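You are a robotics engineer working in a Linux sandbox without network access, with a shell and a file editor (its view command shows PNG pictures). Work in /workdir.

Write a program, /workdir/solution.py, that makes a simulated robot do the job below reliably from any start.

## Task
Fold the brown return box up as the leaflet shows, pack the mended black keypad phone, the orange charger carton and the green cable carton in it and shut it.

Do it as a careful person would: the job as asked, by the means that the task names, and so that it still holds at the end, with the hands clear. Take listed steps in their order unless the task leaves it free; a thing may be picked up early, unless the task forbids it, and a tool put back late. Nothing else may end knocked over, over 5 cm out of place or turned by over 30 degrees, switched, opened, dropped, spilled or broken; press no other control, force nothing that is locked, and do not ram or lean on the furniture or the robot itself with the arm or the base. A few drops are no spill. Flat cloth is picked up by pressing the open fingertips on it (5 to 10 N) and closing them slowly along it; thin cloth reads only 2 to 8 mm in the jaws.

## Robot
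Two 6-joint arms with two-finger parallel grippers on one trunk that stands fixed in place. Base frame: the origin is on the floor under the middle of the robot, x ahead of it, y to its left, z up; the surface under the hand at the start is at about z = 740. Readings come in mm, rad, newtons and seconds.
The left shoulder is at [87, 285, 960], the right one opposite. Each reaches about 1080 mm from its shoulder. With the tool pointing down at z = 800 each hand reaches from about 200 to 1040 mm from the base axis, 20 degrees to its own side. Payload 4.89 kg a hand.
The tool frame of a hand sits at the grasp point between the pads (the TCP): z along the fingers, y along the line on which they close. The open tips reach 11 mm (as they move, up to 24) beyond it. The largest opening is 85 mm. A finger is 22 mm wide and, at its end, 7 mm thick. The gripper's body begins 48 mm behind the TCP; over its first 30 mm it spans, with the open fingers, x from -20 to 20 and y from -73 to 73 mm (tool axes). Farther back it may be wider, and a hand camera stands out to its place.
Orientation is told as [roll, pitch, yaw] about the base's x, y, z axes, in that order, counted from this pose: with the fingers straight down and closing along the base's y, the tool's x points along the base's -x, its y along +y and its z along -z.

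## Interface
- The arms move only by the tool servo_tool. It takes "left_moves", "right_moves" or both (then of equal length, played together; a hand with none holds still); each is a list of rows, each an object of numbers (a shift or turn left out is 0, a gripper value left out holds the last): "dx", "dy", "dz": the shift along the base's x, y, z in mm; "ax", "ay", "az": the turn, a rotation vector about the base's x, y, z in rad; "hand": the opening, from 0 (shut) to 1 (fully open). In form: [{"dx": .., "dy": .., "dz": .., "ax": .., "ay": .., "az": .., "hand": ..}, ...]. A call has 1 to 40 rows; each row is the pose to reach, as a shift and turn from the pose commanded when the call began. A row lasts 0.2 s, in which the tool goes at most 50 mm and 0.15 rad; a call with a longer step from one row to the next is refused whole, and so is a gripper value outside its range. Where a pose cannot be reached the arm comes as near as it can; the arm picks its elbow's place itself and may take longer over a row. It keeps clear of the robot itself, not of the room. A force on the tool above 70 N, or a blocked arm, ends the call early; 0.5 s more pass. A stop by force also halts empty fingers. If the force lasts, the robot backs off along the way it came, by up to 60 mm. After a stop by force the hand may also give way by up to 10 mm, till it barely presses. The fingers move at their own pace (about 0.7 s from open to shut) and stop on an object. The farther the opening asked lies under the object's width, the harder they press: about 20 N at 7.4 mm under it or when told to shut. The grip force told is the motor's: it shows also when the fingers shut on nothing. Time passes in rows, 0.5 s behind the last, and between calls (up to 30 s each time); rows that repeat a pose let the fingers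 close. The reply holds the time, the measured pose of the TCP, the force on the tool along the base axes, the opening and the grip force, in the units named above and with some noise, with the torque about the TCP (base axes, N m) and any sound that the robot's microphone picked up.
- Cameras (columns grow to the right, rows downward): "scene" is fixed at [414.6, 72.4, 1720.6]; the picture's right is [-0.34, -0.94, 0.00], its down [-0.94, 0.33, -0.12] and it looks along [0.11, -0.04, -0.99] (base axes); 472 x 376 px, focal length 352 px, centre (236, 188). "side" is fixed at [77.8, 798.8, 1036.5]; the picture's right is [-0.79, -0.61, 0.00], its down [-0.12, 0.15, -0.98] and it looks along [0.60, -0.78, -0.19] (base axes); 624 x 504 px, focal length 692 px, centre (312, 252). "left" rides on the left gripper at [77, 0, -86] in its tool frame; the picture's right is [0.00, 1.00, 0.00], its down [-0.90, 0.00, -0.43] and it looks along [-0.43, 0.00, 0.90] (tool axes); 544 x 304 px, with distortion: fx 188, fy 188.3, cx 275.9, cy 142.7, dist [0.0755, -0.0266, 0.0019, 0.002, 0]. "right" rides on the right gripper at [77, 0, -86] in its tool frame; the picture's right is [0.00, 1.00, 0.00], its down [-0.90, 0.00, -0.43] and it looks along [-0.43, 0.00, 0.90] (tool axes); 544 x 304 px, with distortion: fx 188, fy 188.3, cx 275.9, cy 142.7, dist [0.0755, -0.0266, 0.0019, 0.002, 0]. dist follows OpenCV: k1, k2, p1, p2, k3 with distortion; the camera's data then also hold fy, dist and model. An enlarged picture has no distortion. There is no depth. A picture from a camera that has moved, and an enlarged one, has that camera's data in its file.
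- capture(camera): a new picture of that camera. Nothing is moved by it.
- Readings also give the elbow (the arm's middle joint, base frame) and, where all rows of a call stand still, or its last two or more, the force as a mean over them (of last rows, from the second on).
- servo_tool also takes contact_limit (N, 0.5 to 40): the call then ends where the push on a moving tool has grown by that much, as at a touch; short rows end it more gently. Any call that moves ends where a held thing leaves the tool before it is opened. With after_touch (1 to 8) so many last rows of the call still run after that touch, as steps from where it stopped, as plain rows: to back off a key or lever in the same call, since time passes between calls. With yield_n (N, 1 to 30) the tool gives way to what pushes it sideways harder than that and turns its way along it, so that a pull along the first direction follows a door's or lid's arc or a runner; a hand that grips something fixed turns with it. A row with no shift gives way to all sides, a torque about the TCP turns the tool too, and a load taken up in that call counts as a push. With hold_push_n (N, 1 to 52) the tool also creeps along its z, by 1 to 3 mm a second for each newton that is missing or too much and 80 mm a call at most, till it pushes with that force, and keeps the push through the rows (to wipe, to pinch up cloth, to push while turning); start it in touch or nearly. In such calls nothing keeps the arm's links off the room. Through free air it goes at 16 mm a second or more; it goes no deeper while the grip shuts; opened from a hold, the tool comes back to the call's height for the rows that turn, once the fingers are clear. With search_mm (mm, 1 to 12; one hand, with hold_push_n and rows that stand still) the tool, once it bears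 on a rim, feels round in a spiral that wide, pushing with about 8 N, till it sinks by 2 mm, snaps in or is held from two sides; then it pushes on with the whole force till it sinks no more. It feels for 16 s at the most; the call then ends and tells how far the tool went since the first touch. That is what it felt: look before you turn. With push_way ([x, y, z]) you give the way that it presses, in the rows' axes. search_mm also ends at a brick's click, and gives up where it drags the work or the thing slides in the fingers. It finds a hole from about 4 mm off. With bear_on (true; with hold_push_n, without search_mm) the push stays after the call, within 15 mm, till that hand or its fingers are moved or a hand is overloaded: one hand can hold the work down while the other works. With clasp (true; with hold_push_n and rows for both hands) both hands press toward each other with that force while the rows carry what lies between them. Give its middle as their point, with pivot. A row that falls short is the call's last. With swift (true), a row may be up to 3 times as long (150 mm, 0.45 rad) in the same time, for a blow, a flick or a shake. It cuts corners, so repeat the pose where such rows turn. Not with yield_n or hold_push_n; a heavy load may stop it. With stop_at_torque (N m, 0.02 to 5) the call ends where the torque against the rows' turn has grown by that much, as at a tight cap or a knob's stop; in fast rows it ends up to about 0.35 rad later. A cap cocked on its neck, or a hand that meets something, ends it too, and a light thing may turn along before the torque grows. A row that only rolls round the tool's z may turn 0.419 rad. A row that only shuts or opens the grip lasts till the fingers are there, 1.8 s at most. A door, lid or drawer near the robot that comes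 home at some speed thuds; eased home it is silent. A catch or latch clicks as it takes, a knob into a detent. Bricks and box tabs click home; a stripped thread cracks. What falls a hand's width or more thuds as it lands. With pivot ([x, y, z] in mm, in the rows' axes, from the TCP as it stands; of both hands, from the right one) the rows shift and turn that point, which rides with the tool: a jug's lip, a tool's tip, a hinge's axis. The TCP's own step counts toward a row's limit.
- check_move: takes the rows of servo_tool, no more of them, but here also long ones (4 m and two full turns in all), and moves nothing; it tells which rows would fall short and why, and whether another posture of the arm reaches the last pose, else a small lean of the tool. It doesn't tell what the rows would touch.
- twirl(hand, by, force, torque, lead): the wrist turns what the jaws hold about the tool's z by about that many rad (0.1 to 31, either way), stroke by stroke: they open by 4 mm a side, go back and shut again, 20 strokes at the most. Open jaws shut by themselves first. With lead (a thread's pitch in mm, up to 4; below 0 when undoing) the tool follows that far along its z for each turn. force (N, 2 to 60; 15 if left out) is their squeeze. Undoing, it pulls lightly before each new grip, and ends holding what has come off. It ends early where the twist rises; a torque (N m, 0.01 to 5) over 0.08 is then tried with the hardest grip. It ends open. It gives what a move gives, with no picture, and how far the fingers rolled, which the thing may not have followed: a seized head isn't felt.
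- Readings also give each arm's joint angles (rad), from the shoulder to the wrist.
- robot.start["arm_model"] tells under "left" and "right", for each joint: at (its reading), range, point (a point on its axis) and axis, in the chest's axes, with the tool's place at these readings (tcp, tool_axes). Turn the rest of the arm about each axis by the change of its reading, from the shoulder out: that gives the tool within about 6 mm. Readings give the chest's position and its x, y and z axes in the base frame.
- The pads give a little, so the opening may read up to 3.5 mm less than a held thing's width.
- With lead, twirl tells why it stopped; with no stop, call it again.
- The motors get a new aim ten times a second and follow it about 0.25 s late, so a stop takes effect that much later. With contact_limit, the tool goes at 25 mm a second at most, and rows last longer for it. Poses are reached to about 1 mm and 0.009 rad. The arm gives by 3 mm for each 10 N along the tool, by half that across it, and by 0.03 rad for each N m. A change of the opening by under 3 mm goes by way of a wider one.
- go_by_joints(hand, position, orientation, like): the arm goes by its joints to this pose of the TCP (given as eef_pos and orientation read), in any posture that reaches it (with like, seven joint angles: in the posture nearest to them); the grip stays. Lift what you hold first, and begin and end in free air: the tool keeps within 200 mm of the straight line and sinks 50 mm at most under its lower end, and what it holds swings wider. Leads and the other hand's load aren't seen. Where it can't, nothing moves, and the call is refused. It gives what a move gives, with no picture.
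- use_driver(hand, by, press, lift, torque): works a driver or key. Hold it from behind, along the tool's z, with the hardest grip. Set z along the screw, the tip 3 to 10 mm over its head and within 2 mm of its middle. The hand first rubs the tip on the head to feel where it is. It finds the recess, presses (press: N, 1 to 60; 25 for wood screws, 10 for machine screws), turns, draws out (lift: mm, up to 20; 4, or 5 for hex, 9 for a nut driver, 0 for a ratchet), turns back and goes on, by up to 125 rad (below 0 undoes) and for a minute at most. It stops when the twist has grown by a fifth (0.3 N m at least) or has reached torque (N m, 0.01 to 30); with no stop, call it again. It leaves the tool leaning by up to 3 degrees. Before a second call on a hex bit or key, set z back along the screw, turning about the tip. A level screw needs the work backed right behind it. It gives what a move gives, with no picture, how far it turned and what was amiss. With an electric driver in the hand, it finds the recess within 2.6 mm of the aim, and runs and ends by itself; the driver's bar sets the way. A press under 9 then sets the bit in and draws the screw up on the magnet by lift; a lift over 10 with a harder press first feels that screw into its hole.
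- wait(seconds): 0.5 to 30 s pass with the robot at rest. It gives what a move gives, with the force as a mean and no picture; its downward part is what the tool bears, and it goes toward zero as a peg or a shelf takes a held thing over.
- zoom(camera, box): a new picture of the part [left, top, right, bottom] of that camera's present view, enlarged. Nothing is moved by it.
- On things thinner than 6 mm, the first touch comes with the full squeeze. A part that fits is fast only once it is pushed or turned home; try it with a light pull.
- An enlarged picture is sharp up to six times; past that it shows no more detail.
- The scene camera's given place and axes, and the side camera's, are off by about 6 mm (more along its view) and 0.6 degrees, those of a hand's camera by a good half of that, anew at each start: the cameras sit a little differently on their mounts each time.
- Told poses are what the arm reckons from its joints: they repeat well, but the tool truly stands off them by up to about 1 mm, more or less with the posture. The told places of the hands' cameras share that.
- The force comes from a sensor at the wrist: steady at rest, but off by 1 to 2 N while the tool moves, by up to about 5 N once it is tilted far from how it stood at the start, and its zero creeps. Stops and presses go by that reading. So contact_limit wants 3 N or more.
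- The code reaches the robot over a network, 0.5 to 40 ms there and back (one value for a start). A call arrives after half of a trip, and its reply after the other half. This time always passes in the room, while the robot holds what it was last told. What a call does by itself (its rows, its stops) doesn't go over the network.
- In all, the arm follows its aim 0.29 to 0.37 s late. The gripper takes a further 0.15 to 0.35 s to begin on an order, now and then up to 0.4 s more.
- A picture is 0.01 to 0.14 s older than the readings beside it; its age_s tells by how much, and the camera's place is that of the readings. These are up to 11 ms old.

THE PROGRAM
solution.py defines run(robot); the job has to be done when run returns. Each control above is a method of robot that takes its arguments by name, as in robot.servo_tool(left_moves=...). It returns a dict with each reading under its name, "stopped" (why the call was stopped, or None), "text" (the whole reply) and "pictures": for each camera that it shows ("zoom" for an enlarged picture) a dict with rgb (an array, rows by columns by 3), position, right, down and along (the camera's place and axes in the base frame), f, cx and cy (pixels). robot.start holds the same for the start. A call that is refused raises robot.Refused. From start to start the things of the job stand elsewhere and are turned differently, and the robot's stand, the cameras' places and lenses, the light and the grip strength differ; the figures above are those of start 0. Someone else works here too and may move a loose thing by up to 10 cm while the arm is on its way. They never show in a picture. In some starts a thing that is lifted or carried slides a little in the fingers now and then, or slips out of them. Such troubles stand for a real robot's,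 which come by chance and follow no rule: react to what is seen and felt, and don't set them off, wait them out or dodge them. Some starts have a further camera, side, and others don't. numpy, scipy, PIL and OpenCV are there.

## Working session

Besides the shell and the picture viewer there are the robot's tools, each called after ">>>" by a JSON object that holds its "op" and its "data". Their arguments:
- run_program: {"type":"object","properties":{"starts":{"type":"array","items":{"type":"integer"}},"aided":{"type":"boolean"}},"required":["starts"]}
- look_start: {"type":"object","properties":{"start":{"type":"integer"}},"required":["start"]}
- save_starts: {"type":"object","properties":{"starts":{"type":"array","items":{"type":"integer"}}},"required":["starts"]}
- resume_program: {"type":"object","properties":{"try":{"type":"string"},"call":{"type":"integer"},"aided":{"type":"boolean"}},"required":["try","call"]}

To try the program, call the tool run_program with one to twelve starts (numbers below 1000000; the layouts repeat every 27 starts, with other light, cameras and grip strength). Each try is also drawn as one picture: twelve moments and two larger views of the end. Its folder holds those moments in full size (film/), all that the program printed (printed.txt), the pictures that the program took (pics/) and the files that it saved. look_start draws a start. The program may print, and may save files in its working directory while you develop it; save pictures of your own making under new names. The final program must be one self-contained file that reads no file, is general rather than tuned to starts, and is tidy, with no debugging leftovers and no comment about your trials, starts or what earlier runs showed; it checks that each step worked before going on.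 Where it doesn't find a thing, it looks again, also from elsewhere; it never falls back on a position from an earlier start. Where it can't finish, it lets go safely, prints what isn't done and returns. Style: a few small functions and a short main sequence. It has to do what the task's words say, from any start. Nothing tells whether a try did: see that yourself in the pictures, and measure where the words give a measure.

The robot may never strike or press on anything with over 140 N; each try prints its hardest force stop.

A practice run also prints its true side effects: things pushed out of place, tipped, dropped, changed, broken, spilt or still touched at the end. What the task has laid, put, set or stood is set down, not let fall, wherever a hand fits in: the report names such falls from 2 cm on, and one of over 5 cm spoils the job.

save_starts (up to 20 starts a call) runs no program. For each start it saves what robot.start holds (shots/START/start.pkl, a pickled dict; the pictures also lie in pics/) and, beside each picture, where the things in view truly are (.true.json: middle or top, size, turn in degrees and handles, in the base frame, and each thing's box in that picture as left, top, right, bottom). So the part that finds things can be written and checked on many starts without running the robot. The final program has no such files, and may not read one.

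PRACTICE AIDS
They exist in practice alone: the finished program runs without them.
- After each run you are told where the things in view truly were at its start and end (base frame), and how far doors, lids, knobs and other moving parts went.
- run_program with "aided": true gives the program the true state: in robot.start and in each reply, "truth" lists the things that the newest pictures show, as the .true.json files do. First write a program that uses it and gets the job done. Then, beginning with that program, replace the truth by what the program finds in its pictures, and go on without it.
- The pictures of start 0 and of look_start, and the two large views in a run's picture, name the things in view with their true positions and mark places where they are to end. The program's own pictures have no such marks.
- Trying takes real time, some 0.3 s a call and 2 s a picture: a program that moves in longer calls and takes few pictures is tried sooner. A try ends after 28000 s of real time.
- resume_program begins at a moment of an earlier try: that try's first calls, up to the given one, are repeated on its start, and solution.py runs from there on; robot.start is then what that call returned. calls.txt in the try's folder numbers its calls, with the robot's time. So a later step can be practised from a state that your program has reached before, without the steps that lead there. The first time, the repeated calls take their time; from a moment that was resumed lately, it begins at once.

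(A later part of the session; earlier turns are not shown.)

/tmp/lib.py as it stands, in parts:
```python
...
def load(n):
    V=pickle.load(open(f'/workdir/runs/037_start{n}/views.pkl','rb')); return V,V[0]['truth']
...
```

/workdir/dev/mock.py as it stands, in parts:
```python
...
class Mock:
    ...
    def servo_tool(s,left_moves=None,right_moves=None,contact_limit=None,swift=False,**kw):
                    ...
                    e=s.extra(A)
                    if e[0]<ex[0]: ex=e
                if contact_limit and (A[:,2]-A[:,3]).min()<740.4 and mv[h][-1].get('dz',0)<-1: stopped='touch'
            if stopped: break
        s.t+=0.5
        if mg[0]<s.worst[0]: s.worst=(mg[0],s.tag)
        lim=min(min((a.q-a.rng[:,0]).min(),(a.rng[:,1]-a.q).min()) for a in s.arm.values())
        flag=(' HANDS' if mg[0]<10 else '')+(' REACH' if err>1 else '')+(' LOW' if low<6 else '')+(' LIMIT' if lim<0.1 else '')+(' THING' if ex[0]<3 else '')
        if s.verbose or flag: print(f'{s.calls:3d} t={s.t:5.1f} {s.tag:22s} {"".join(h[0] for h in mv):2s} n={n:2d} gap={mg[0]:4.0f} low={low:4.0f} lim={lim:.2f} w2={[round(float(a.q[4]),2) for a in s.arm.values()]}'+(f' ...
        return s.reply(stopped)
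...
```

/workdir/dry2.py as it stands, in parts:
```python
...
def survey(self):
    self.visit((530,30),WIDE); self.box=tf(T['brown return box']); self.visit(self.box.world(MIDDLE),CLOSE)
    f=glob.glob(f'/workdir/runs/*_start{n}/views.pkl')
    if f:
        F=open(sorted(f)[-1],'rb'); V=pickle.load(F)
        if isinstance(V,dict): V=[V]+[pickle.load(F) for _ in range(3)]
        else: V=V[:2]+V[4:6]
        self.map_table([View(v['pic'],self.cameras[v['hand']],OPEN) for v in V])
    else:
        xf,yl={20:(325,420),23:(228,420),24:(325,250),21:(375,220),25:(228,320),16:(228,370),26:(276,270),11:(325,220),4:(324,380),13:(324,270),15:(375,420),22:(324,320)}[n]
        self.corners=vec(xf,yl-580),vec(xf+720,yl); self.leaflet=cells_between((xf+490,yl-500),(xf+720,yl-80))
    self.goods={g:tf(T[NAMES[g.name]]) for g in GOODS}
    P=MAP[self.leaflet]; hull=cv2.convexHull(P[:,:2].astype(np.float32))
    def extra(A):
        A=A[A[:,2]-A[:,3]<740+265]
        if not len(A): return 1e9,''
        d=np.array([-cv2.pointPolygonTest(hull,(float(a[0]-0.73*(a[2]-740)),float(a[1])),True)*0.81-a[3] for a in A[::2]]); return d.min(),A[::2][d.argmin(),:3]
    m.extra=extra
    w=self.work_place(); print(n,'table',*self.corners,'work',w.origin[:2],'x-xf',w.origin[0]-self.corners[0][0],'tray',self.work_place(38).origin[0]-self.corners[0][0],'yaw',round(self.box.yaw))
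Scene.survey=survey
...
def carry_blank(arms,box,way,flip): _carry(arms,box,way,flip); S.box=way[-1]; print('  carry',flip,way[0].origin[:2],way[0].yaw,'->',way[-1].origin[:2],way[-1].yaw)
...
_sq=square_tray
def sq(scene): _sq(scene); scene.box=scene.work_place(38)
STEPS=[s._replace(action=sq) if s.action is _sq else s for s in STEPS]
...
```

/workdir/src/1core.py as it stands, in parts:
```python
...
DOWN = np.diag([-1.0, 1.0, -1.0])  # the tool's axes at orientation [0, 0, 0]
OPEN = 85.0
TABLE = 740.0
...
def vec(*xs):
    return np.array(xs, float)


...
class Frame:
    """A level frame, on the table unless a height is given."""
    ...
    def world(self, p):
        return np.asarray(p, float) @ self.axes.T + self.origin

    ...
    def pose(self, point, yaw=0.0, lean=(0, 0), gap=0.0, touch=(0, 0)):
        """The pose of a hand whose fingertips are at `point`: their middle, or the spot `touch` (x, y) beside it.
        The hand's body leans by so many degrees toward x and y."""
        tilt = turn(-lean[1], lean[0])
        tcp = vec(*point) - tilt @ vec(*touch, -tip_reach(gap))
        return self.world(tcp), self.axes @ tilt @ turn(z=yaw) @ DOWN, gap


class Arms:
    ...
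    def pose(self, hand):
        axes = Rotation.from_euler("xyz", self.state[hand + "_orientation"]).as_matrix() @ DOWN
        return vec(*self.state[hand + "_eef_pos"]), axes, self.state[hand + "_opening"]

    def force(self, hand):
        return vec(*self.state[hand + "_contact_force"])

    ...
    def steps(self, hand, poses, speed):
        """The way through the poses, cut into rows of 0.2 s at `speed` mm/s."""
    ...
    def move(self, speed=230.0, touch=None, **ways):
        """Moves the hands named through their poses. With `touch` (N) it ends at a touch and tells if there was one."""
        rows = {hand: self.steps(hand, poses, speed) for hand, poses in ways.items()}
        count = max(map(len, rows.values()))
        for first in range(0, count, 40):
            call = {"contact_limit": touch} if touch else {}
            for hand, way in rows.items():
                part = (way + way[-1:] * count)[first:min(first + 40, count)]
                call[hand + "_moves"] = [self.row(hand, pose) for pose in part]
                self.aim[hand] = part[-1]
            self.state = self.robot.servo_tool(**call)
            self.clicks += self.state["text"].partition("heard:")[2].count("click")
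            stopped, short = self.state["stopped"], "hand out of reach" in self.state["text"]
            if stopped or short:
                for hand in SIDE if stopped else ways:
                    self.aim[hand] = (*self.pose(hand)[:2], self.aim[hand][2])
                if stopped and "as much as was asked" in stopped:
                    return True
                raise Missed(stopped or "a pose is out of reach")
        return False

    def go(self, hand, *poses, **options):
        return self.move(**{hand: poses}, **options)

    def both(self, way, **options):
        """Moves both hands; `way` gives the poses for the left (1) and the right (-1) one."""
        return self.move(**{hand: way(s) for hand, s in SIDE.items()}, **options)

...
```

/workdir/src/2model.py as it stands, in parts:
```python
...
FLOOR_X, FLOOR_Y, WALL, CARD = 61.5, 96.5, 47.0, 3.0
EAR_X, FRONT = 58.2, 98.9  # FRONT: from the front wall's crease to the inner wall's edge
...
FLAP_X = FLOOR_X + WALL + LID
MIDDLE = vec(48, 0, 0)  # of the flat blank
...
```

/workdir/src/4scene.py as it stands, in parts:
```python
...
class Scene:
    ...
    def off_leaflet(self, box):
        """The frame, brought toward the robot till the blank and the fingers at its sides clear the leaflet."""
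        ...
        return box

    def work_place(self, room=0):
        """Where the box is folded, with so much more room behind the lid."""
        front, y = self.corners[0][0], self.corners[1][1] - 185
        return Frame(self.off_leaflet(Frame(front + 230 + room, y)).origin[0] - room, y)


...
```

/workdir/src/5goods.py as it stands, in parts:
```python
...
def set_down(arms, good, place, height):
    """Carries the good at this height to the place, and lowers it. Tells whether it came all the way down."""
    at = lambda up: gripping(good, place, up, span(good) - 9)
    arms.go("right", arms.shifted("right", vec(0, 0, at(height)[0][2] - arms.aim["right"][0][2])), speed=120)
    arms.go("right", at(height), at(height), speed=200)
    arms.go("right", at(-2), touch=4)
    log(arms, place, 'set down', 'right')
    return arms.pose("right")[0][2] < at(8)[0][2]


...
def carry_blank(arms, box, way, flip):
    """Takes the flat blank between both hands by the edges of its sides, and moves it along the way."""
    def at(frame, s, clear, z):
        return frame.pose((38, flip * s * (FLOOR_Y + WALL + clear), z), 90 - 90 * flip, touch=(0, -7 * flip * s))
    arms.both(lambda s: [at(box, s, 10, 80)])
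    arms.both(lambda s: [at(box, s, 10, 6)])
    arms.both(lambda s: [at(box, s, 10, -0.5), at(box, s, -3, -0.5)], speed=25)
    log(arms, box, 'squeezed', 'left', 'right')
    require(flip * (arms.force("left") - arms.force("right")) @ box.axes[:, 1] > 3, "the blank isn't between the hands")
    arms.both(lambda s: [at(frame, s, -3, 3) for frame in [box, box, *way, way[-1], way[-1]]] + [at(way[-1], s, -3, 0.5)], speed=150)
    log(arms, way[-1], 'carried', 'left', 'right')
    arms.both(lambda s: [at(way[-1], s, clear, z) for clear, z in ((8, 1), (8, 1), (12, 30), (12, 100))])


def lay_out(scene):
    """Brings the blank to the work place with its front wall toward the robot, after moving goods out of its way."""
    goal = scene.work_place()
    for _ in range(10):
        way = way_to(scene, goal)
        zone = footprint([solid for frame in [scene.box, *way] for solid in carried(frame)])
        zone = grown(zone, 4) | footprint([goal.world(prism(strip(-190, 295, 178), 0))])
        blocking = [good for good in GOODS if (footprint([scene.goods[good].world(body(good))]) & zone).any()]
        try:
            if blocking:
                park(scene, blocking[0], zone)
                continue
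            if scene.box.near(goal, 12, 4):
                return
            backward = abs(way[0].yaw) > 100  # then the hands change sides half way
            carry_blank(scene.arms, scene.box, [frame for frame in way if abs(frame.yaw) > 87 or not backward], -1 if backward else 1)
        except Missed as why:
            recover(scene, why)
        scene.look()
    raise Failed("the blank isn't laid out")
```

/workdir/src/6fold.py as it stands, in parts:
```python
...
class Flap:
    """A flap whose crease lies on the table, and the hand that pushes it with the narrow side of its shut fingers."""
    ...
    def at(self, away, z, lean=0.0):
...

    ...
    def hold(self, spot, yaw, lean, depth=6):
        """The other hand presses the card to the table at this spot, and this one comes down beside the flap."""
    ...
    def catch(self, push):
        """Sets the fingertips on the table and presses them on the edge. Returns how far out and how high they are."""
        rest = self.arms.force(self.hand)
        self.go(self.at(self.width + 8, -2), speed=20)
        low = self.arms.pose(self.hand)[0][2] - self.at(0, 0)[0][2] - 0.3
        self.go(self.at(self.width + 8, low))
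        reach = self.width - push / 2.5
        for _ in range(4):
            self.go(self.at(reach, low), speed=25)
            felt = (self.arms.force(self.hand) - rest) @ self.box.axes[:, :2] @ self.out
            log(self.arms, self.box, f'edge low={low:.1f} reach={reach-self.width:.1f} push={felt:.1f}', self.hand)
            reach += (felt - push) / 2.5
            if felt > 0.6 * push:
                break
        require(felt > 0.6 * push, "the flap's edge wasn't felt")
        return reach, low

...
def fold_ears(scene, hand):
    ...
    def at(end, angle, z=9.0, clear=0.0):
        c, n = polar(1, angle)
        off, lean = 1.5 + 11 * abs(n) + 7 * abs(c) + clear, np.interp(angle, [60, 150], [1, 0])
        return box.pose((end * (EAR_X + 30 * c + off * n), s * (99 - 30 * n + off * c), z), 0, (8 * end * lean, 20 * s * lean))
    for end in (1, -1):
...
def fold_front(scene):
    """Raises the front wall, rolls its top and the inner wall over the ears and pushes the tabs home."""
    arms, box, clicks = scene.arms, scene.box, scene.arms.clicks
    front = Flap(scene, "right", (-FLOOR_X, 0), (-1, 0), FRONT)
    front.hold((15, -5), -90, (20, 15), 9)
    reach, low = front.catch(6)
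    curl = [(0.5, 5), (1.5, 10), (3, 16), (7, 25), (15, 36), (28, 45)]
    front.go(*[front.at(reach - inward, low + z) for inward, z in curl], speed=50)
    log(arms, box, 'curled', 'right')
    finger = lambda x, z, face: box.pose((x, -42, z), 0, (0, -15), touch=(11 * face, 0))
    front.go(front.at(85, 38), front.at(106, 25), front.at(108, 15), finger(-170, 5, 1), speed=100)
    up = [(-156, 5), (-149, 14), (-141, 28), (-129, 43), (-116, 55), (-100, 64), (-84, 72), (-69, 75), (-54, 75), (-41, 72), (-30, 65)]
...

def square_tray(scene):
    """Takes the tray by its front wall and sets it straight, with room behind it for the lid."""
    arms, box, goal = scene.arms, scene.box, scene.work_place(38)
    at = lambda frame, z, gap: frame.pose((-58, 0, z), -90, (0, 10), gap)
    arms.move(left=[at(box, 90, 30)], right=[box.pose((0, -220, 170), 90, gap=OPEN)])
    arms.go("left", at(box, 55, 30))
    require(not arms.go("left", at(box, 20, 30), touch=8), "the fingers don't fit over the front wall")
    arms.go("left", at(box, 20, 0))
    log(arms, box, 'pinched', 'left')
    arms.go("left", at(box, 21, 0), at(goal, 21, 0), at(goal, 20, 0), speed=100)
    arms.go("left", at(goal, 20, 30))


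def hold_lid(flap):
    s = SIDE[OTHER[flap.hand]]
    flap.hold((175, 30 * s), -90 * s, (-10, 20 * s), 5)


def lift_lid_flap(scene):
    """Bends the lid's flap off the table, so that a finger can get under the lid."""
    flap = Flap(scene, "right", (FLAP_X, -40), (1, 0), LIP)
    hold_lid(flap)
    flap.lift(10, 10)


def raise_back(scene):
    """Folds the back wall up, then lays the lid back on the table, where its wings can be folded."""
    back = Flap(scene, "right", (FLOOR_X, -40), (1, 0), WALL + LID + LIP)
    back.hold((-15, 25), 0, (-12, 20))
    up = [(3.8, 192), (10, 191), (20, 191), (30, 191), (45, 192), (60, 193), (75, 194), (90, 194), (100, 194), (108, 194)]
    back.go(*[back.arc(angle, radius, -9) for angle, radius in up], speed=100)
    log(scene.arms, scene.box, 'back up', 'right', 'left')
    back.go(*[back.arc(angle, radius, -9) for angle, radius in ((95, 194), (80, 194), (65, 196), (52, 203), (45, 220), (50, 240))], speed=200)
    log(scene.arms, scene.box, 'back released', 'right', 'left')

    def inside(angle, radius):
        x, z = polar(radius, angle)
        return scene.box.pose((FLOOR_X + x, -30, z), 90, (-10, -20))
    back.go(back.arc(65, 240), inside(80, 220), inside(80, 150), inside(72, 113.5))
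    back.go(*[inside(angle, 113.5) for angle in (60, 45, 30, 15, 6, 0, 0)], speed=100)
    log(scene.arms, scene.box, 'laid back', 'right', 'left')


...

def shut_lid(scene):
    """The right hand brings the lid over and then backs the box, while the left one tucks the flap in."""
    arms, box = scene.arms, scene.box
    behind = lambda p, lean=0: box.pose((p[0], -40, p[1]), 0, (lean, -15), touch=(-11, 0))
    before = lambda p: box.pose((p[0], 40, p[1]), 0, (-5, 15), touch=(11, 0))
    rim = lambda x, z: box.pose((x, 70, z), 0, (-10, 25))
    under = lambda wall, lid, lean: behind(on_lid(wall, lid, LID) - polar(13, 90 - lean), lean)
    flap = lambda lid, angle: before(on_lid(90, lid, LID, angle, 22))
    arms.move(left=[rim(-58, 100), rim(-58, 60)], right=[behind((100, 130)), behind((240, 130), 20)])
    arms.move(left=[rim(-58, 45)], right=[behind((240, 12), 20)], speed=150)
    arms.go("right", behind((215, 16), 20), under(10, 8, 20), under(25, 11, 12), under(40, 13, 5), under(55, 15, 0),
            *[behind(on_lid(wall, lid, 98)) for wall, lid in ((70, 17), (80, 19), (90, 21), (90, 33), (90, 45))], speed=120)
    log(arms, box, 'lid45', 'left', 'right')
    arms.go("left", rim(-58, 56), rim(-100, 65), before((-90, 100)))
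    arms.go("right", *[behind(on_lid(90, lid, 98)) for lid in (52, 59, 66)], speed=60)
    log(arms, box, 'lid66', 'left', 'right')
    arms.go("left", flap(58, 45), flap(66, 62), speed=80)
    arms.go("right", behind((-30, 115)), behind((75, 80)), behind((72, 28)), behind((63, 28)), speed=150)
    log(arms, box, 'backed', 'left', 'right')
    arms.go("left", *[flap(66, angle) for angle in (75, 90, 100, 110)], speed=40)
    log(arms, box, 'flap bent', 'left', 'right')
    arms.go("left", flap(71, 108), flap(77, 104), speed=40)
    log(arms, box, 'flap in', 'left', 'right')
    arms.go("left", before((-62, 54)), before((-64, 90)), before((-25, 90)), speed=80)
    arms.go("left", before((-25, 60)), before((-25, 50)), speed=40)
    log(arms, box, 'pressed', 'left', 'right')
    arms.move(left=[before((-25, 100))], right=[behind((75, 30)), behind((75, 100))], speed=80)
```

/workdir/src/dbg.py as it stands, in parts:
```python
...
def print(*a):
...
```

```bash
cd /workdir; python3 - <<'E'
s=open('src/1core.py').read()
old='''                part = (way + way[-1:] * count)[first:min(first + 40, count)]
'''
new='''                part = [way[i * len(way) // count] for i in range(count)][first:first + 40]
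'''
assert old in s
open('src/1core.py','w').write(s.replace(old,new))
s=open('dev/mock.py').read()
s=s.replace('''w2={[round(float(a.q[4]),2) for a in s.arm.values()]}''','''j={[(int(np.minimum(a.q-a.rng[:,0],a.rng[:,1]-a.q).argmin()),round(float(np.minimum(a.q-a.rng[:,0],a.rng[:,1]-a.q).min()),2)) for a in s.arm.values()]} err={err:.0f}''')
open('dev/mock.py','w').write(s)
E
python3 - <<'E'
import pickle,numpy as np
st=pickle.load(open('/workdir/shots/9/start.pkl','rb')); print(np.round(st['arm_model']['left']['range'],2).tolist()); print(st['chest position'], st['arm_model']['left']['point'][0])
E
for n in 9 19 10 14; do python3 dry2.py $n 2>&1 | cut -c1-200 | tail -22; done
```

```text
[[-2.97, 2.97], [-1.66, 1.95], [0.0, 0.0], [0.03, 2.86], [-1.15, 4.76], [-2.97, 2.97], [-3.05, 3.05]]
[-0.0, -0.1, 960.0] [60.0, 420.0, 0.0]
9 table [ 177. -261.] [888. 324.] work [407. 139.] x-xf 230.0 tray 203.0 yaw 2
  carry 1 [362. 128.] 2.0 -> [407. 139.] 0.0
 52 t= 90.8 after ear swept        l  n= 5 gap= 102 low= 113 lim=0.07 j=[(2, 0.07), (2, 0.84)] err=0 ex=238 [462. 236. 832.] LIMIT
 53 t= 94.5 after ear swept        l  n=16 gap=  63 low=  33 lim=0.35 j=[(2, 0.35), (2, 0.84)] err=38 ex=256 [382. 216. 753.] REACH
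222 t=371.3 shut the lid           lr n=16 gap=  63 low=  81 lim=0.00 j=[(2, 0.0), (2, 0.99)] err=0 ex=98 [728.  64. 984.] LIMIT
223 t=372.6 shut the lid           lr n= 4 gap= 275 low=  30 lim=0.00 j=[(2, 0.0), (1, 0.99)] err=11 ex=47 [638.  95. 749.] REACH LIMIT
224 t=376.7 shut the lid           r  n=18 gap=  92 low=  32 lim=0.00 j=[(2, 0.0), (2, 0.92)] err=0 ex=58 [626.  95. 751.] LIMIT
225 t=378.0 after lid45            l  n= 4 gap=  64 low=  78 lim=0.14 j=[(2, 0.14), (2, 0.92)] err=34 ex=325 [331. 215. 801.] REACH
  time 25 394 calls 234 worst gap 14 after front down
19 table [ 183. -159.] [894. 414.] work [413. 229.] x-xf 230.0 tray 209.0 yaw 4
  carry 1 [334. 181.] 4.0 -> [413. 229.] 0.0
 53 t= 95.1 after ear swept        l  n=16 gap=  63 low=  35 lim=0.26 j=[(2, 0.26), (2, 1.08)] err=31 ex=261 [388. 306. 753.] REACH
 54 t= 97.2 after ear swept        l  n= 8 gap=  64 low=  35 lim=0.10 j=[(2, 0.1), (2, 1.08)] err=13 ex=270 [376. 302. 753.] REACH
 75 t=139.1 fold the front wall    l  n= 7 gap=   4 low=  12 lim=0.65 j=[(2, 0.65), (2, 1.28)] err=0 ex=184 [505. 250. 787.] HANDS
141 t=226.4 fold the back wall     l  n= 7 gap= 187 low=  16 lim=0.05 j=[(2, 0.05), (2, 0.68)] err=0 ex=255 [383. 259. 738.] LIMIT
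142 t=227.3 after hold             r  n= 2 gap= 187 low=  35 lim=0.05 j=[(2, 0.05), (2, 0.75)] err=0 ex=22 [680. 185. 750.] LIMIT
143 t=232.4 after hold             r  n=23 gap=  76 low=  33 lim=0.05 j=[(2, 0.05), (2, 1.36)] err=0 ex=35 [663. 185. 748.] LIMIT
144 t=234.9 after back up          r  n=10 gap=  91 low= 162 lim=0.05 j=[(2, 0.05), (2, 0.79)] err=0 ex=148 [627. 185. 891.] LIMIT
145 t=238.8 after back released    r  n=17 gap= 101 low= 131 lim=0.05 j=[(2, 0.05), (2, 1.21)] err=0 ex=200 [599. 185. 940.] LIMIT
146 t=241.5 after back released    r  n=11 gap= 105 low=  23 lim=0.05 j=[(2, 0.05), (1, 1.09)] err=0 ex=106 [570. 191. 742.] LIMIT
222 t=369.5 shut the lid           lr n=16 gap=  63 low=  81 lim=0.01 j=[(2, 0.01), (2, 0.63)] err=0 ex=96 [740. 154. 984.] LIMIT
223 t=370.8 shut the lid           lr n= 4 gap= 279 low=  30 lim=0.00 j=[(2, 0.0), (2, 0.74)] err=7 ex=46 [650. 185. 749.] REACH LIMIT
224 t=374.9 shut the lid           r  n=18 gap=  96 low=  32 lim=0.00 j=[(2, 0.0), (2, 1.17)] err=0 ex=57 [638. 185. 751.] LIMIT
225 t=376.2 after lid45            l  n= 4 gap=  64 low=  77 lim=0.09 j=[(2, 0.09), (2, 1.17)] err=14 ex=326 [340. 305. 799.] REACH LIMIT
226 t=377.3 after lid45            r  n= 3 gap=  51 low= 116 lim=0.09 j=[(2, 0.09), (2, 1.11)] err=0 ex=312 [383. 184. 833.] LIMIT
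230 t=383.5 after flap bent        l  n= 4 gap=  69 low=  76 lim=0.08 j=[(2, 0.08), (1, 1.23)] err=0 ex=325 [338. 274. 794.] LIMIT
  time 25 392 calls 234 worst gap 4 fold the front wall
10 table [ 225. -171.] [936. 435.] work [455. 250.] x-xf 230.0 tray 206.0 yaw 118
  carry -1 [491. 146.] 118.0 -> [476. 156.] 88.5
 11 t= 28.6 after carried          lr n=23 gap=  13 low= 145 lim=0.00 j=[(2, 0.66), (5, 0.0)] err=693 ex=146 [653. 204. 868.] REACH LIMIT
 12 t= 34.2 after carried          lr n=23 gap= -20 low= 110 lim=0.00 j=[(2, 0.33), (5, 0.0)] err=730 ex=186 [586. 201. 845.] HANDS REACH LIMIT
 13 t= 35.1 after carried          lr n= 2 gap=  43 low=  35 lim=0.00 j=[(2, 0.25), (5, 0.0)] err=688 ex=171 [581. 187. 815.] REACH LIMIT
 14 t= 36.6 after carried          lr n= 5 gap=  51 low=  29 lim=0.00 j=[(2, 0.28), (5, 0.0)] err=697 ex=86 [639. 189. 750.] REACH LIMIT
 15 t= 41.3 after squeezed         lr n=21 gap=  49 low= -44 lim=0.51 j=[(2, 0.51), (1, 1.23)] err=863 ex=53 [811. 109. 965.] REACH LOW
  carry 1 [476. 156.] 88.5 -> [455. 250.] 0.0
228 t=398.6 shut the lid           lr n=16 gap=  63 low=  81 lim=0.05 j=[(2, 0.1), (2, 0.05)] err=0 ex=95 [779. 175. 984.] LIMIT
229 t=399.9 shut the lid           lr n= 4 gap= 283 low=  30 lim=0.08 j=[(2, 0.08), (2, 0.36)] err=0 ex=46 [689. 206. 749.] LIMIT
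230 t=404.0 shut the lid           r  n=18 gap=  97 low=  32 lim=0.08 j=[(2, 0.08), (2, 1.3)] err=0 ex=57 [677. 206. 751.] LIMIT
  time 46 421 calls 240 worst gap -20 after carried
14 table [ 228. -267.] [948. 324.] work [458. 139.] x-xf 230.0 tray 194.0 yaw 54
  park charger carton [372. -48.] -> [372. -72.] 0.0
 16 t= 34.4 after set down         lr n= 2 gap= 192 low=  35 lim=0.10 j=[(2, 0.1), (1, 1.14)] err=0 ex=128 [578. 108. 750.] LIMIT
  carry 1 [418. 168.] 54.0 -> [458. 139.] 0.0
232 t=397.4 shut the lid           lr n= 4 gap= 283 low=  30 lim=0.09 j=[(2, 0.09), (2, 0.9)] err=0 ex=44 [680.  95. 749.] LIMIT
233 t=401.5 shut the lid           r  n=18 gap=  97 low=  32 lim=0.09 j=[(2, 0.09), (2, 0.99)] err=0 ex=55 [668.  95. 751.] LIMIT
  time 45 419 calls 243 worst gap 14 after front down
```

```bash
cd /workdir; python3 - <<'E'
def rep(f,*pairs):
    s=open(f).read()
    for a,b in zip(pairs[::2],pairs[1::2]):
        assert a in s,a
        s=s.replace(a,b)
    open(f,'w').write(s)
rep('src/1core.py','''        rows = {hand: self.steps(hand, poses, speed) for hand, poses in ways.items()}
''','''        for hand, poses in ways.items():
            p, axes, gap = self.aim[hand]
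            if np.trace(poses[0][1] @ axes.T) < -0.85:  # a half turn has to go by the middle of the wrist's range
                self.go(hand, (p, DOWN, gap))
        rows = {hand: self.steps(hand, poses, speed) for hand, poses in ways.items()}
''')
rep('src/6fold.py','(8 * end * lean, 20 * s * lean)','((4 + 4 * end) * lean, 20 * s * lean)',
 'Flap(scene, "right", (-FLOOR_X, 0), (-1, 0), FRONT)','Flap(scene, "right", (-FLOOR_X, -24), (-1, 0), FRONT)',
 'back.hold((-15, 25), 0, (-12, 20))','back.hold((-15, 25), 0, (-7, 22))',
 ', (100, 194), (108, 194)]',', (100, 194)]','((95, 194), (80, 194)','((90, 194), (80, 194)',
 'box.pose((x, 70, z), 0, (-10, 25))','box.pose((x, 70, z), 0, (0, 25))',
 'rim(-100, 65), before((-90, 100))','rim(-90, 65), before((-85, 100))',
 'box.pose((p[0], 40, p[1]), 0, (-5, 15), touch=(11, 0))','box.pose((p[0], 40, p[1]), 0, (-2, 15), touch=(11, 0))')
E
for n in 9 19 10 14 20 23 3 12 17 8; do python3 dry2.py $n 2>&1 | cut -c1-170 | tail -14; done
```

```text
9 table [ 177. -261.] [888. 324.] work [407. 139.] x-xf 230.0 tray 203.0 yaw 2
  carry 1 [362. 128.] 2.0 -> [407. 139.] 0.0
  time 25 393 calls 234 worst gap 14 after front down
19 table [ 183. -159.] [894. 414.] work [413. 229.] x-xf 230.0 tray 209.0 yaw 4
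  carry 1 [334. 181.] 4.0 -> [413. 229.] 0.0
  time 25 391 calls 234 worst gap 14 after front down
10 table [ 225. -171.] [936. 435.] work [455. 250.] x-xf 230.0 tray 206.0 yaw 118
  carry -1 [491. 146.] 118.0 -> [476. 156.] 88.5
  carry 1 [476. 156.] 88.5 -> [455. 250.] 0.0
231 t=399.7 shut the lid           lr n=16 gap=  61 low=  82 lim=0.05 j=[(2, 0.24), (2, 0.05)] err=0 ex=95 [779. 175. 984.] LIMIT
  time 48 422 calls 243 worst gap 14 after front down
14 table [ 228. -267.] [948. 324.] work [458. 139.] x-xf 230.0 tray 194.0 yaw 54
  park charger carton [372. -48.] -> [372. -72.] 0.0
 16 t= 34.4 after set down         lr n= 2 gap= 192 low=  35 lim=0.10 j=[(2, 0.1), (1, 1.14)] err=0 ex=128 [578. 108. 750.] LIMIT
  carry 1 [418. 168.] 54.0 -> [458. 139.] 0.0
  time 45 419 calls 245 worst gap 14 after front down
248 t=421.4 shut the lid           lr n=16 gap=  61 low= -72 lim=0.00 j=[(2, 0.42), (2, 0.0)] err=92 ex=23 [773.  86. 792.] REACH LOW LIMIT
249 t=422.7 shut the lid           lr n= 4 gap= 186 low=-325 lim=0.00 j=[(2, 0.4), (1, 0.0)] err=713 ex=-31 [726. -71. 641.] REACH LOW LIMIT THING
250 t=426.8 shut the lid           r  n=18 gap=  69 low=-329 lim=0.00 j=[(2, 0.4), (2, 0.0)] err=479 ex=-29 [724. -67. 641.] REACH LOW LIMIT THING
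251 t=428.1 after lid45            l  n= 4 gap=  65 low=  78 lim=0.00 j=[(2, 0.36), (2, 0.0)] err=0 ex=324 [453. 310. 798.] LIMIT
252 t=429.2 after lid45            r  n= 3 gap=  52 low=  34 lim=0.00 j=[(2, 0.36), (2, 0.0)] err=232 ex=197 [582. 271. 760.] REACH LIMIT
253 t=430.5 after lid66            l  n= 4 gap=  35 low= 107 lim=0.00 j=[(2, 0.4), (2, 0.0)] err=0 ex=351 [440. 280. 825.] LIMIT
254 t=432.6 after lid66            r  n= 8 gap=  22 low=-298 lim=0.00 j=[(2, 0.4), (2, 0.0)] err=411 ex=43 [666.  53. 683.] REACH LOW LIMIT
255 t=433.9 after backed           l  n= 4 gap= 174 low=  98 lim=0.00 j=[(2, 0.43), (2, 0.0)] err=0 ex=333 [455. 280. 815.] LIMIT
256 t=435.2 after flap bent        l  n= 4 gap= 166 low=  77 lim=0.00 j=[(2, 0.4), (2, 0.0)] err=0 ex=325 [450. 280. 795.] LIMIT
257 t=437.1 after flap in          l  n= 7 gap= 172 low=  79 lim=0.00 j=[(2, 0.5), (2, 0.0)] err=0 ex=327 [475. 280. 833.] LIMIT
258 t=438.8 after flap in          l  n= 6 gap= 149 low=  75 lim=0.00 j=[(2, 0.46), (2, 0.0)] err=0 ex=304 [475. 280. 793.] LIMIT
259 t=440.5 after pressed          lr n= 6 gap=  71 low=-305 lim=0.00 j=[(2, 0.51), (2, 0.0)] err=279 ex=36 [669.  44. 676.] REACH LOW LIMIT
260 t=443.4 after pressed          lr n=12 gap=  37 low=-275 lim=0.00 j=[(2, 0.71), (3, 0.0)] err=298 ex=36 [549. 103. 442.] REACH LOW LIMIT
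  time 77 444 calls 260 worst gap 14 after front down
23 table [ 228. -160.] [948. 420.] work [446. 235.] x-xf 218.0 tray 179.0 yaw 154
  park cable carton [709.  47.] -> [639.   6.] 45.0
  9 t= 21.7                        r  n= 1 gap= 353 low=  33 lim=0.62 j=[(2, 0.62), (1, 0.99)] err=0 ex=1 [720.  81. 747.] THING
  carry -1 [519. 203.] 154.0 -> [483. 181.] 88.84615384615384
  carry 1 [483. 181.] 88.84615384615381 -> [446. 235.] 0.0
  time 62 431 calls 251 worst gap 14 after front down
3 table [ 327. -264.] [1017.  321.] work [557. 136.] x-xf 230.0 tray 194.0 yaw 175
  park phone [ 521. -132.] -> [ 519. -153.] 0.0
  carry -1 [645. 106.] 175.0 -> [599.  75.] 87.5
  carry 1 [599.  75.] 87.5 -> [557. 136.] 0.0
239 t=407.6 shut the lid           lr n=16 gap=  62 low=  37 lim=0.30 j=[(2, 0.48), (2, 0.3)] err=215 ex=94 [767.  44. 869.] REACH
240 t=408.9 shut the lid           lr n= 4 gap= 259 low=  30 lim=0.16 j=[(2, 0.47), (2, 0.16)] err=111 ex=50 [779.  92. 749.] REACH
  time 62 430 calls 251 worst gap 14 after front down
12 table [ 324. -372.] [1017.  222.] work [524.  37.] x-xf 200.0 tray 161.0 yaw 107
  carry -1 [502. -34.] 107.0 -> [501. -32.] 89.16666666666667
  carry 1 [501. -32.] 89.16666666666669 -> [524.  37.] 0.0
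  time 47 417 calls 242 worst gap 14 after front down
239 t=413.4 shut the lid           lr n=16 gap=  62 low=-199 lim=0.00 j=[(2, 0.44), (2, 0.0)] err=187 ex=-55 [765. -90. 714.] REACH LOW LIMIT THING
240 t=414.7 shut the lid           lr n= 4 gap= 235 low=-325 lim=0.00 j=[(2, 0.42), (1, 0.0)] err=416 ex=-76 [738. -95. 641.] REACH LOW LIMIT THING
241 t=418.8 shut the lid           r  n=18 gap=  71 low=-332 lim=0.00 j=[(2, 0.42), (3, 0.0)] err=423 ex=-74 [736. -91. 641.] REACH LOW LIMIT THING
242 t=420.1 after lid45            l  n= 4 gap=  63 low=  78 lim=0.00 j=[(2, 0.4), (3, 0.0)] err=0 ex=344 [461. 277. 798.] LIMIT
243 t=421.2 after lid45            r  n= 3 gap=  43 low= 111 lim=0.00 j=[(2, 0.4), (3, 0.0)] err=224 ex=277 [574. 208. 859.] REACH LIMIT
244 t=422.5 after lid66            l  n= 4 gap=  18 low= 107 lim=0.00 j=[(2, 0.44), (3, 0.0)] err=0 ex=364 [448. 239. 827.] LIMIT
245 t=424.6 after lid66            r  n= 8 gap=  24 low=-135 lim=0.00 j=[(2, 0.44), (3, 0.0)] err=224 ex=89 [605. 177. 585.] REACH LOW LIMIT
246 t=425.9 after backed           l  n= 4 gap=  96 low=  98 lim=0.00 j=[(2, 0.46), (3, 0.0)] err=0 ex=346 [463. 239. 817.] LIMIT
247 t=427.2 after flap bent        l  n= 4 gap=  97 low=  77 lim=0.00 j=[(2, 0.43), (3, 0.0)] err=0 ex=338 [458. 239. 797.] LIMIT
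248 t=429.1 after flap in          l  n= 7 gap=  79 low=  79 lim=0.00 j=[(2, 0.53), (3, 0.0)] err=0 ex=341 [483. 239. 835.] LIMIT
249 t=430.8 after flap in          l  n= 6 gap=  76 low=  75 lim=0.00 j=[(2, 0.5), (3, 0.0)] err=0 ex=318 [483. 239. 795.] LIMIT
250 t=432.5 after pressed          lr n= 6 gap=  76 low=-276 lim=0.00 j=[(2, 0.54), (2, 0.0)] err=262 ex=20 [695.  28. 708.] REACH LOW LIMIT
251 t=435.4 after pressed          lr n=12 gap=  53 low= -74 lim=0.00 j=[(2, 0.75), (3, 0.0)] err=282 ex=75 [662. 148. 648.] REACH LOW LIMIT
  time 64 436 calls 251 worst gap 14 after front down
8 table [ 375. -363.] [1017.  228.] work [524.  43.] x-xf 149.0 tray 110.0 yaw -66
  park phone [ 471. -195.] -> [ 471. -195.] 0.0
  carry 1 [612.  10.] -66.0 -> [524.  43.] -0.0
  time 43 413 calls 243 worst gap 14 after front down
```

```bash
cd /workdir; cat > rep.py <<'E'
def rep(f,*pairs):
    f='/workdir/src/'+f; s=open(f).read()
    for a,b in zip(pairs[::2],pairs[1::2]):
        assert a in s,a
        s=s.replace(a,b)
    open(f,'w').write(s)
E
python3 - <<'E'
from rep import rep
rep('4scene.py','''    def work_place(self, room=0):
        """Where the box is folded, with so much more room behind the lid."""
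        front, y = self.corners[0][0], self.corners[1][1] - 185
        return Frame(self.off_leaflet(Frame(front + 230 + room, y)).origin[0] - room, y)
''','''    def work_place(self, before=195, behind=0):
        """Where the box is folded: within easy reach, with so much table before its middle and room behind its flap."""
        front, y = self.corners[0][0], self.corners[1][1] - 185
        x = np.clip(430, front + before, front + 230)
        return Frame(self.off_leaflet(Frame(x + behind, y)).origin[0] - behind, y)
''')
rep('6fold.py','scene.work_place(38)','scene.work_place(130, 38)',
'right=[behind((100, 130)), behind((240, 130), 20)])','right=[behind((100, 130)), behind((248, 105), 5)])',
'right=[behind((240, 12), 20)]','right=[behind((248, 60), 12), behind((240, 12), 18)]',
'behind((215, 16), 20), under(10, 8, 20)','behind((215, 16), 18), under(10, 8, 18)',
'''        low = self.arms.pose(self.hand)[0][2] - self.at(0, 0)[0][2] - 0.3
''','''        low = self.arms.pose(self.hand)[0][2] - self.at(0, 0)[0][2] - 0.3
        if (self.arms.force(self.hand) - rest)[2] < 1.5:  # they are beyond the table's edge
            low = 0.7
''')
E
sed -i 's/scene.work_place(38)/scene.work_place(130,38)/; s/self.work_place(38)/self.work_place(130,38)/' dry2.py
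for n in 20 3 17 1 5 15 12 6; do python3 dry2.py $n 2>&1 | cut -c1-170 | head -12; done
```

```text
20 table [ 325. -160.] [1045.  420.] work [520. 235.] x-xf 195.0 tray 130.0 yaw 140
  park phone [430.  82.] -> [423. -15.] 0.0
  park cable carton [549. -10.] -> [558. -48.] 135.0
  carry -1 [610. 211.] 140.0 -> [569. 191.] 87.5
 32 t= 65.4 after carried          lr n=11 gap=  66 low=-127 lim=0.00 j=[(2, 0.47), (2, 0.0)] err=86 ex=43 [684. 156. 643.] REACH LOW LIMIT
 33 t= 66.3 after carried          lr n= 2 gap= 141 low= -51 lim=0.00 j=[(2, 0.41), (2, 0.0)] err=179 ex=43 [752. 205. 736.] REACH LOW LIMIT
 34 t= 67.8 after carried          lr n= 5 gap= 126 low= -66 lim=0.19 j=[(2, 0.44), (2, 0.19)] err=25 ex=37 [748. 202. 721.] REACH LOW
  carry 1 [569. 191.] 87.5 -> [520. 235.] 0.0
153 t=257.0 lift the lid's flap    lr n=12 gap=  41 low= 113 lim=0.07 j=[(2, 0.81), (2, 0.07)] err=0 ex=111 [743. 199. 834.] LIMIT
154 t=258.9 lift the lid's flap    l  n= 7 gap=  49 low=  18 lim=0.07 j=[(2, 0.78), (2, 0.07)] err=0 ex=142 [633. 273. 737.] LIMIT
164 t=270.5 after lifted           lr n= 4 gap=  51 low=  41 lim=0.10 j=[(2, 0.81), (2, 0.1)] err=0 ex=77 [743. 199. 777.] LIMIT
166 t=276.8 fold the back wall     lr n=12 gap=  57 low= 112 lim=0.07 j=[(2, 0.35), (2, 0.07)] err=0 ex=111 [743. 199. 834.] LIMIT
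3 table [ 327. -264.] [1017.  321.] work [522. 136.] x-xf 195.0 tray 130.0 yaw 175
  park phone [ 521. -132.] -> [ 516. -153.] 0.0
  carry -1 [645. 106.] 175.0 -> [581.  75.] 87.5
  carry 1 [581.  75.] 87.5 -> [522. 136.] 0.0
  time 62 431 calls 251 worst gap 14 after front down
17 table [ 321. -210.] [1017.  387.] work [516. 202.] x-xf 195.0 tray 130.0 yaw -154
  park cable carton [667.  -9.] -> [693. -33.] 45.0
  carry -1 [559. 204.] -154.0 -> [535. 239.] -88.84615384615384
  carry 1 [535. 239.] -88.84615384615384 -> [516. 202.] -0.0
  time 64 437 calls 251 worst gap 14 after front down
1 table [ 330. -210.] [1017.  366.] work [525. 181.] x-xf 195.0 tray 130.0 yaw 26
  park cable carton [453. -16.] -> [450. -48.] 45.0
  carry 1 [498. 211.] 26.0 -> [525. 181.] 0.0
  time 42 414 calls 243 worst gap 14 after front down
5 table [ 375. -312.] [1017.  285.] work [570. 100.] x-xf 195.0 tray 130.0 yaw 36
  carry 1 [516. -41.] 36.0 -> [570. 100.] 0.0
  time 27 395 calls 234 worst gap 14 after front down
15 table [ 375. -160.] [1095.  420.] work [570. 235.] x-xf 195.0 tray 130.0 yaw 14
  carry 1 [543. 176.] 14.0 -> [570. 235.] 0.0
127 t=204.9 lift the lid's flap    lr n=12 gap=  42 low= -87 lim=0.00 j=[(2, 0.96), (2, 0.0)] err=183 ex=106 [690. 138. 749.] REACH LOW LIMIT
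128 t=206.8 lift the lid's flap    l  n= 7 gap=  55 low=  18 lim=0.00 j=[(2, 0.92), (2, 0.0)] err=0 ex=143 [683. 273. 737.] LIMIT
129 t=207.7 after hold             r  n= 2 gap=  53 low=  37 lim=0.11 j=[(2, 0.92), (2, 0.11)] err=217 ex=96 [752. 174. 752.] REACH
130 t=208.8 after hold             r  n= 3 gap=  52 low=  33 lim=0.12 j=[(2, 0.92), (2, 0.12)] err=204 ex=96 [749. 173. 747.] REACH
131 t=209.5 after hold             r  n= 1 gap=  51 low=  24 lim=0.15 j=[(2, 0.92), (2, 0.15)] err=203 ex=88 [753. 175. 738.] REACH
132 t=210.6 after hold             r  n= 3 gap=  48 low=-251 lim=0.00 j=[(2, 0.92), (2, 0.0)] err=308 ex=37 [652. 117. 581.] REACH LOW LIMIT
133 t=211.3 after edge low=0.7 reach=-4.0 push=0.0 r  n= 1 gap=  43 low= -70 lim=0.00 j=[(2, 0.92), (2, 0.0)] err=19 ex=61 [718. 162. 646.] REACH LOW LIMIT
134 t=212.0 after edge low=0.7 reach=-8.0 push=0.0 r  n= 1 gap=  44 low= -28 lim=0.30 j=[(2, 0.92), (2, 0.3)] err=192 ex=81 [724. 169. 688.] REACH LOW
135 t=212.7 after edge low=0.7 reach=-12.0 push=0.0 r  n= 1 gap=  38 low=  30 lim=0.04 j=[(2, 0.92), (2, 0.04)] err=19 ex=84 [761. 187. 744.] REACH LIMIT
136 t=215.6 after edge low=0.7 reach=-16.0 push=0.0 r  n=12 gap=  36 low=-177 lim=0.00 j=[(2, 0.92), (2, 0.0)] err=312 ex=66 [719. 170. 656.] REACH LOW LIMIT
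12 table [ 324. -372.] [1017.  222.] work [519.  37.] x-xf 195.0 tray 130.0 yaw 107
  carry -1 [502. -34.] 107.0 -> [500. -32.] 89.16666666666667
  carry 1 [500. -32.] 89.16666666666669 -> [519.  37.] 0.0
  time 47 418 calls 242 worst gap 14 after front down
6 table [ 279. -213.] [993. 366.] work [474. 181.] x-xf 195.0 tray 151.0 yaw 8
  carry 1 [397. 142.] 8.0 -> [474. 181.] 0.0
  time 25 394 calls 234 worst gap 14 after front down
```

```bash
cd /workdir; python3 - <<'E'
from rep import rep
rep('6fold.py',
'at = lambda frame, z, gap: frame.pose((-58, 0, z), -90, (0, 10), gap)','at = lambda frame, z, gap: frame.pose((-58, 0, z), 90, (0, -10), gap)',
'arms.move(left=[at(box, 90, 30)], right=[box.pose((0, -220, 170), 90, gap=OPEN)])','arms.move(left=[box.pose((20, 200, 170), -90, gap=OPEN)], right=[at(box, 90, 30)])',
'Flap(scene, "right", (FLAP_X, -40)','Flap(scene, "left", (FLAP_X, 40)',
'Flap(scene, "right", (FLOOR_X, -40)','Flap(scene, "left", (FLOOR_X, 40)',
'back.hold((-15, 25), 0, (-7, 22))','back.hold((-15, -25), 0, (-12, -20))',
'(FLOOR_X + x, -30, z), 90, (-10, -20))','(FLOOR_X + x, 30, z), -90, (-10, 20))')
s=open('/workdir/src/6fold.py').read()
a=s.index('def square_tray'); b=s.index('def hold_lid')
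s=s[:a]+s[a:b].replace('arms.go("left"','arms.go("right"').replace("'left'","'right'")+s[b:]
a=s.index('def shut_lid')
t=s[a:].replace('left','@').replace('right','left').replace('@','right')
t=t.replace('(p[0], -40, p[1]), 0, (lean, -15)','(p[0], 40, p[1]), 0, (lean, 15)').replace('(p[0], 40, p[1]), 0, (-2, 15)','(p[0], -40, p[1]), 0, (-5, -15)').replace('(x, 70, z), 0, (0, 25)','(x, -70, z), 0, (-10, -25)').replace('rim(-90, 65), before((-85, 100))','rim(-100, 65), before((-90, 100))')
open('/workdir/src/6fold.py','w').write(s[:a]+t)
rep('5goods.py','''            backward = abs(way[0].yaw) > 100  # then the hands change sides half way
            carry_blank(scene.arms, scene.box, [frame for frame in way if abs(frame.yaw) > 87 or not backward], -1 if backward else 1)
''','''            if -110 < way[0].yaw < 85:
                carry_blank(scene.arms, scene.box, way, 1)
            else:  # too far for the wrists: the hands take it the other way round for a first part
                carry_blank(scene.arms, scene.box, [frame for frame in way if not -98 < frame.yaw < 73], -1)
''')
E
for n in 20 3 17 15 12 10 23 9 19 8 5; do python3 dry2.py $n 2>&1 | cut -c1-170 | head -12; done
```

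```text
20 table [ 325. -160.] [1045.  420.] work [520. 235.] x-xf 195.0 tray 130.0 yaw 140
  park phone [430.  82.] -> [423. -15.] 0.0
  park cable carton [549. -10.] -> [558. -48.] 135.0
  carry -1 [610. 211.] 140.0 -> [559. 192.] 75.83333333333334
 30 t= 59.9 after carried          lr n=12 gap= -12 low= 147 lim=0.88 j=[(2, 0.88), (2, 1.16)] err=0 ex=132 [742. 217. 868.] HANDS
  carry 1 [559. 192.] 75.83333333333334 -> [520. 235.] 0.0
  time 77 445 calls 260 worst gap -12 after carried
3 table [ 327. -264.] [1017.  321.] work [522. 136.] x-xf 195.0 tray 130.0 yaw 175
  park phone [ 521. -132.] -> [ 516. -153.] 0.0
  carry -1 [645. 106.] 175.0 -> [570.  78.] 75.83333333333334
 21 t= 44.9 after carried          lr n=12 gap=   5 low= 147 lim=0.99 j=[(2, 0.99), (2, 1.39)] err=0 ex=142 [753. 103. 868.] HANDS
  carry 1 [570.  78.] 75.83333333333334 -> [522. 136.] 0.0
  time 62 431 calls 251 worst gap 5 after carried
17 table [ 321. -210.] [1017.  387.] work [516. 202.] x-xf 195.0 tray 130.0 yaw -154
  park cable carton [667.  -9.] -> [693. -33.] 45.0
  carry -1 [559. 204.] -154.0 -> [541. 237.] -100.6923076923077
 23 t= 51.6 after carried          lr n=13 gap=   2 low= 109 lim=0.37 j=[(2, 1.3), (5, 0.37)] err=0 ex=153 [695. 162. 824.] HANDS
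  carry 1 [541. 237.] -100.6923076923077 -> [516. 202.] -0.0
  time 64 437 calls 251 worst gap 2 after carried
15 table [ 375. -160.] [1095.  420.] work [570. 235.] x-xf 195.0 tray 130.0 yaw 14
  carry 1 [543. 176.] 14.0 -> [570. 235.] 0.0
  time 25 398 calls 234 worst gap 14 after front down
12 table [ 324. -372.] [1017.  222.] work [519.  37.] x-xf 195.0 tray 130.0 yaw 107
  carry -1 [502. -34.] 107.0 -> [499. -28.] 77.27777777777777
  carry 1 [499. -28.] 77.27777777777777 -> [519.  37.] 0.0
  time 47 418 calls 242 worst gap 14 after front down
10 table [ 225. -171.] [936. 435.] work [430. 250.] x-xf 205.0 tray 205.0 yaw 118
  carry -1 [491. 146.] 118.0 -> [461. 163.] 76.69999999999999
 12 t= 29.9 after carried          lr n=12 gap=  -4 low= 147 lim=0.65 j=[(2, 0.65), (2, 1.35)] err=0 ex=153 [643. 190. 868.] HANDS
  carry 1 [461. 163.] 76.69999999999999 -> [430. 250.] 0.0
  time 47 422 calls 243 worst gap -4 after carried
23 table [ 228. -160.] [948. 420.] work [430. 235.] x-xf 202.0 tray 178.0 yaw 154
  park cable carton [709.  47.] -> [639.   6.] 45.0
  9 t= 21.7                        r  n= 1 gap= 351 low=  33 lim=0.59 j=[(2, 0.59), (1, 0.99)] err=0 ex=1 [720.  81. 747.] THING
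  carry -1 [519. 203.] 154.0 -> [466. 183.] 77.0
 21 t= 44.7 after carried          lr n=12 gap=  -7 low= 147 lim=0.65 j=[(2, 0.65), (4, 1.4)] err=0 ex=130 [649. 211. 868.] HANDS
  carry 1 [466. 183.] 77.0 -> [430. 235.] 0.0
  time 62 431 calls 251 worst gap -7 after carried
9 table [ 177. -261.] [888. 324.] work [407. 139.] x-xf 230.0 tray 203.0 yaw 2
  carry 1 [362. 128.] 2.0 -> [407. 139.] 0.0
  time 25 393 calls 234 worst gap 14 after front down
19 table [ 183. -159.] [894. 414.] work [413. 229.] x-xf 230.0 tray 209.0 yaw 4
  carry 1 [334. 181.] 4.0 -> [413. 229.] 0.0
  time 25 391 calls 234 worst gap 14 after front down
8 table [ 375. -363.] [1017.  228.] work [522.  43.] x-xf 147.0 tray 109.0 yaw -66
  park phone [ 471. -195.] -> [ 471. -195.] 0.0
  carry 1 [612.  10.] -66.0 -> [522.  43.] -0.0
  time 43 413 calls 243 worst gap 14 after front down
5 table [ 375. -312.] [1017.  285.] work [570. 100.] x-xf 195.0 tray 130.0 yaw 36
  carry 1 [516. -41.] 36.0 -> [570. 100.] 0.0
  time 27 395 calls 234 worst gap 14 after front down
```

```bash
cd /workdir; python3 - <<'E'
from rep import rep
rep('5goods.py','''    arms.both(lambda s: [at(box, s, 10, 80)])
''','''
    def aside(frame, s):
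        return vec(at(frame, s, 0, 0)[0][0], frame.world(MIDDLE)[1] + 140 * s, TABLE + 160), DOWN, 0
    arms.both(lambda s: [aside(box, s)])
    arms.both(lambda s: [at(box, s, 10, 80)])
''','''(12, 30), (12, 100))])
''','''(12, 30), (12, 100))])
    arms.both(lambda s: [aside(way[-1], s)])
''')
E
for n in 20 3 17 12 10 23 8 25 26; do python3 dry2.py $n lay 2>&1 | cut -c1-170 | head -12; done
```

```text
20 table [ 325. -160.] [1045.  420.] work [520. 235.] x-xf 195.0 tray 130.0 yaw 140
  park phone [430.  82.] -> [423. -15.] 0.0
  park cable carton [549. -10.] -> [558. -48.] 135.0
  carry -1 [610. 211.] 140.0 -> [559. 192.] 75.83333333333334
  carry 1 [559. 192.] 75.83333333333334 -> [520. 235.] 0.0
  time 80 80 calls 39 worst gap 42 after carried
3 table [ 327. -264.] [1017.  321.] work [522. 136.] x-xf 195.0 tray 130.0 yaw 175
  park phone [ 521. -132.] -> [ 516. -153.] 0.0
  carry -1 [645. 106.] 175.0 -> [570.  78.] 75.83333333333334
  carry 1 [570.  78.] 75.83333333333334 -> [522. 136.] 0.0
  time 64 64 calls 30 worst gap 60 after carried
17 table [ 321. -210.] [1017.  387.] work [516. 202.] x-xf 195.0 tray 130.0 yaw -154
  park cable carton [667.  -9.] -> [693. -33.] 45.0
  carry -1 [559. 204.] -154.0 -> [541. 237.] -100.6923076923077
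  carry 1 [541. 237.] -100.6923076923077 -> [516. 202.] -0.0
  time 65 65 calls 30 worst gap 60 after carried
12 table [ 324. -372.] [1017.  222.] work [519.  37.] x-xf 195.0 tray 130.0 yaw 107
  carry -1 [502. -34.] 107.0 -> [499. -28.] 77.27777777777777
  carry 1 [499. -28.] 77.27777777777777 -> [519.  37.] 0.0
  time 48 48 calls 21 worst gap 60 after carried
10 table [ 225. -171.] [936. 435.] work [430. 250.] x-xf 205.0 tray 205.0 yaw 118
  carry -1 [491. 146.] 118.0 -> [461. 163.] 76.69999999999999
  carry 1 [461. 163.] 76.69999999999999 -> [430. 250.] 0.0
  time 49 49 calls 21 worst gap 60 after carried
23 table [ 228. -160.] [948. 420.] work [430. 235.] x-xf 202.0 tray 178.0 yaw 154
  park cable carton [709.  47.] -> [639.   6.] 45.0
  9 t= 21.7                        r  n= 1 gap= 351 low=  33 lim=0.59 j=[(2, 0.59), (1, 0.99)] err=0 ex=1 [720.  81. 747.] THING
  carry -1 [519. 203.] 154.0 -> [466. 183.] 77.0
  carry 1 [466. 183.] 77.0 -> [430. 235.] 0.0
  time 65 65 calls 30 worst gap 60 after carried
8 table [ 375. -363.] [1017.  228.] work [522.  43.] x-xf 147.0 tray 109.0 yaw -66
  park phone [ 471. -195.] -> [ 471. -195.] 0.0
  carry 1 [612.  10.] -66.0 -> [522.  43.] -0.0
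  time 47 47 calls 22 worst gap 60 after carried
25 table [ 228. -260.] [948. 320.] work [430. 135.] x-xf 202.0 tray 178.0 yaw 63
  park phone [332. -65.] -> [327. -93.] 0.0
  park cable carton [653. -10.] -> [ 546. -108.] 45.0
  carry 1 [484. 116.] 63.0 -> [430. 135.] 0.0
  time 59 59 calls 31 worst gap 60 after carried
26 table [ 276. -310.] [996. 270.] work [471.  85.] x-xf 195.0 tray 154.0 yaw 53
  carry 1 [511.  10.] 53.0 -> [471.  85.] 0.0
  time 28 28 calls 13 worst gap 60 after carried
```

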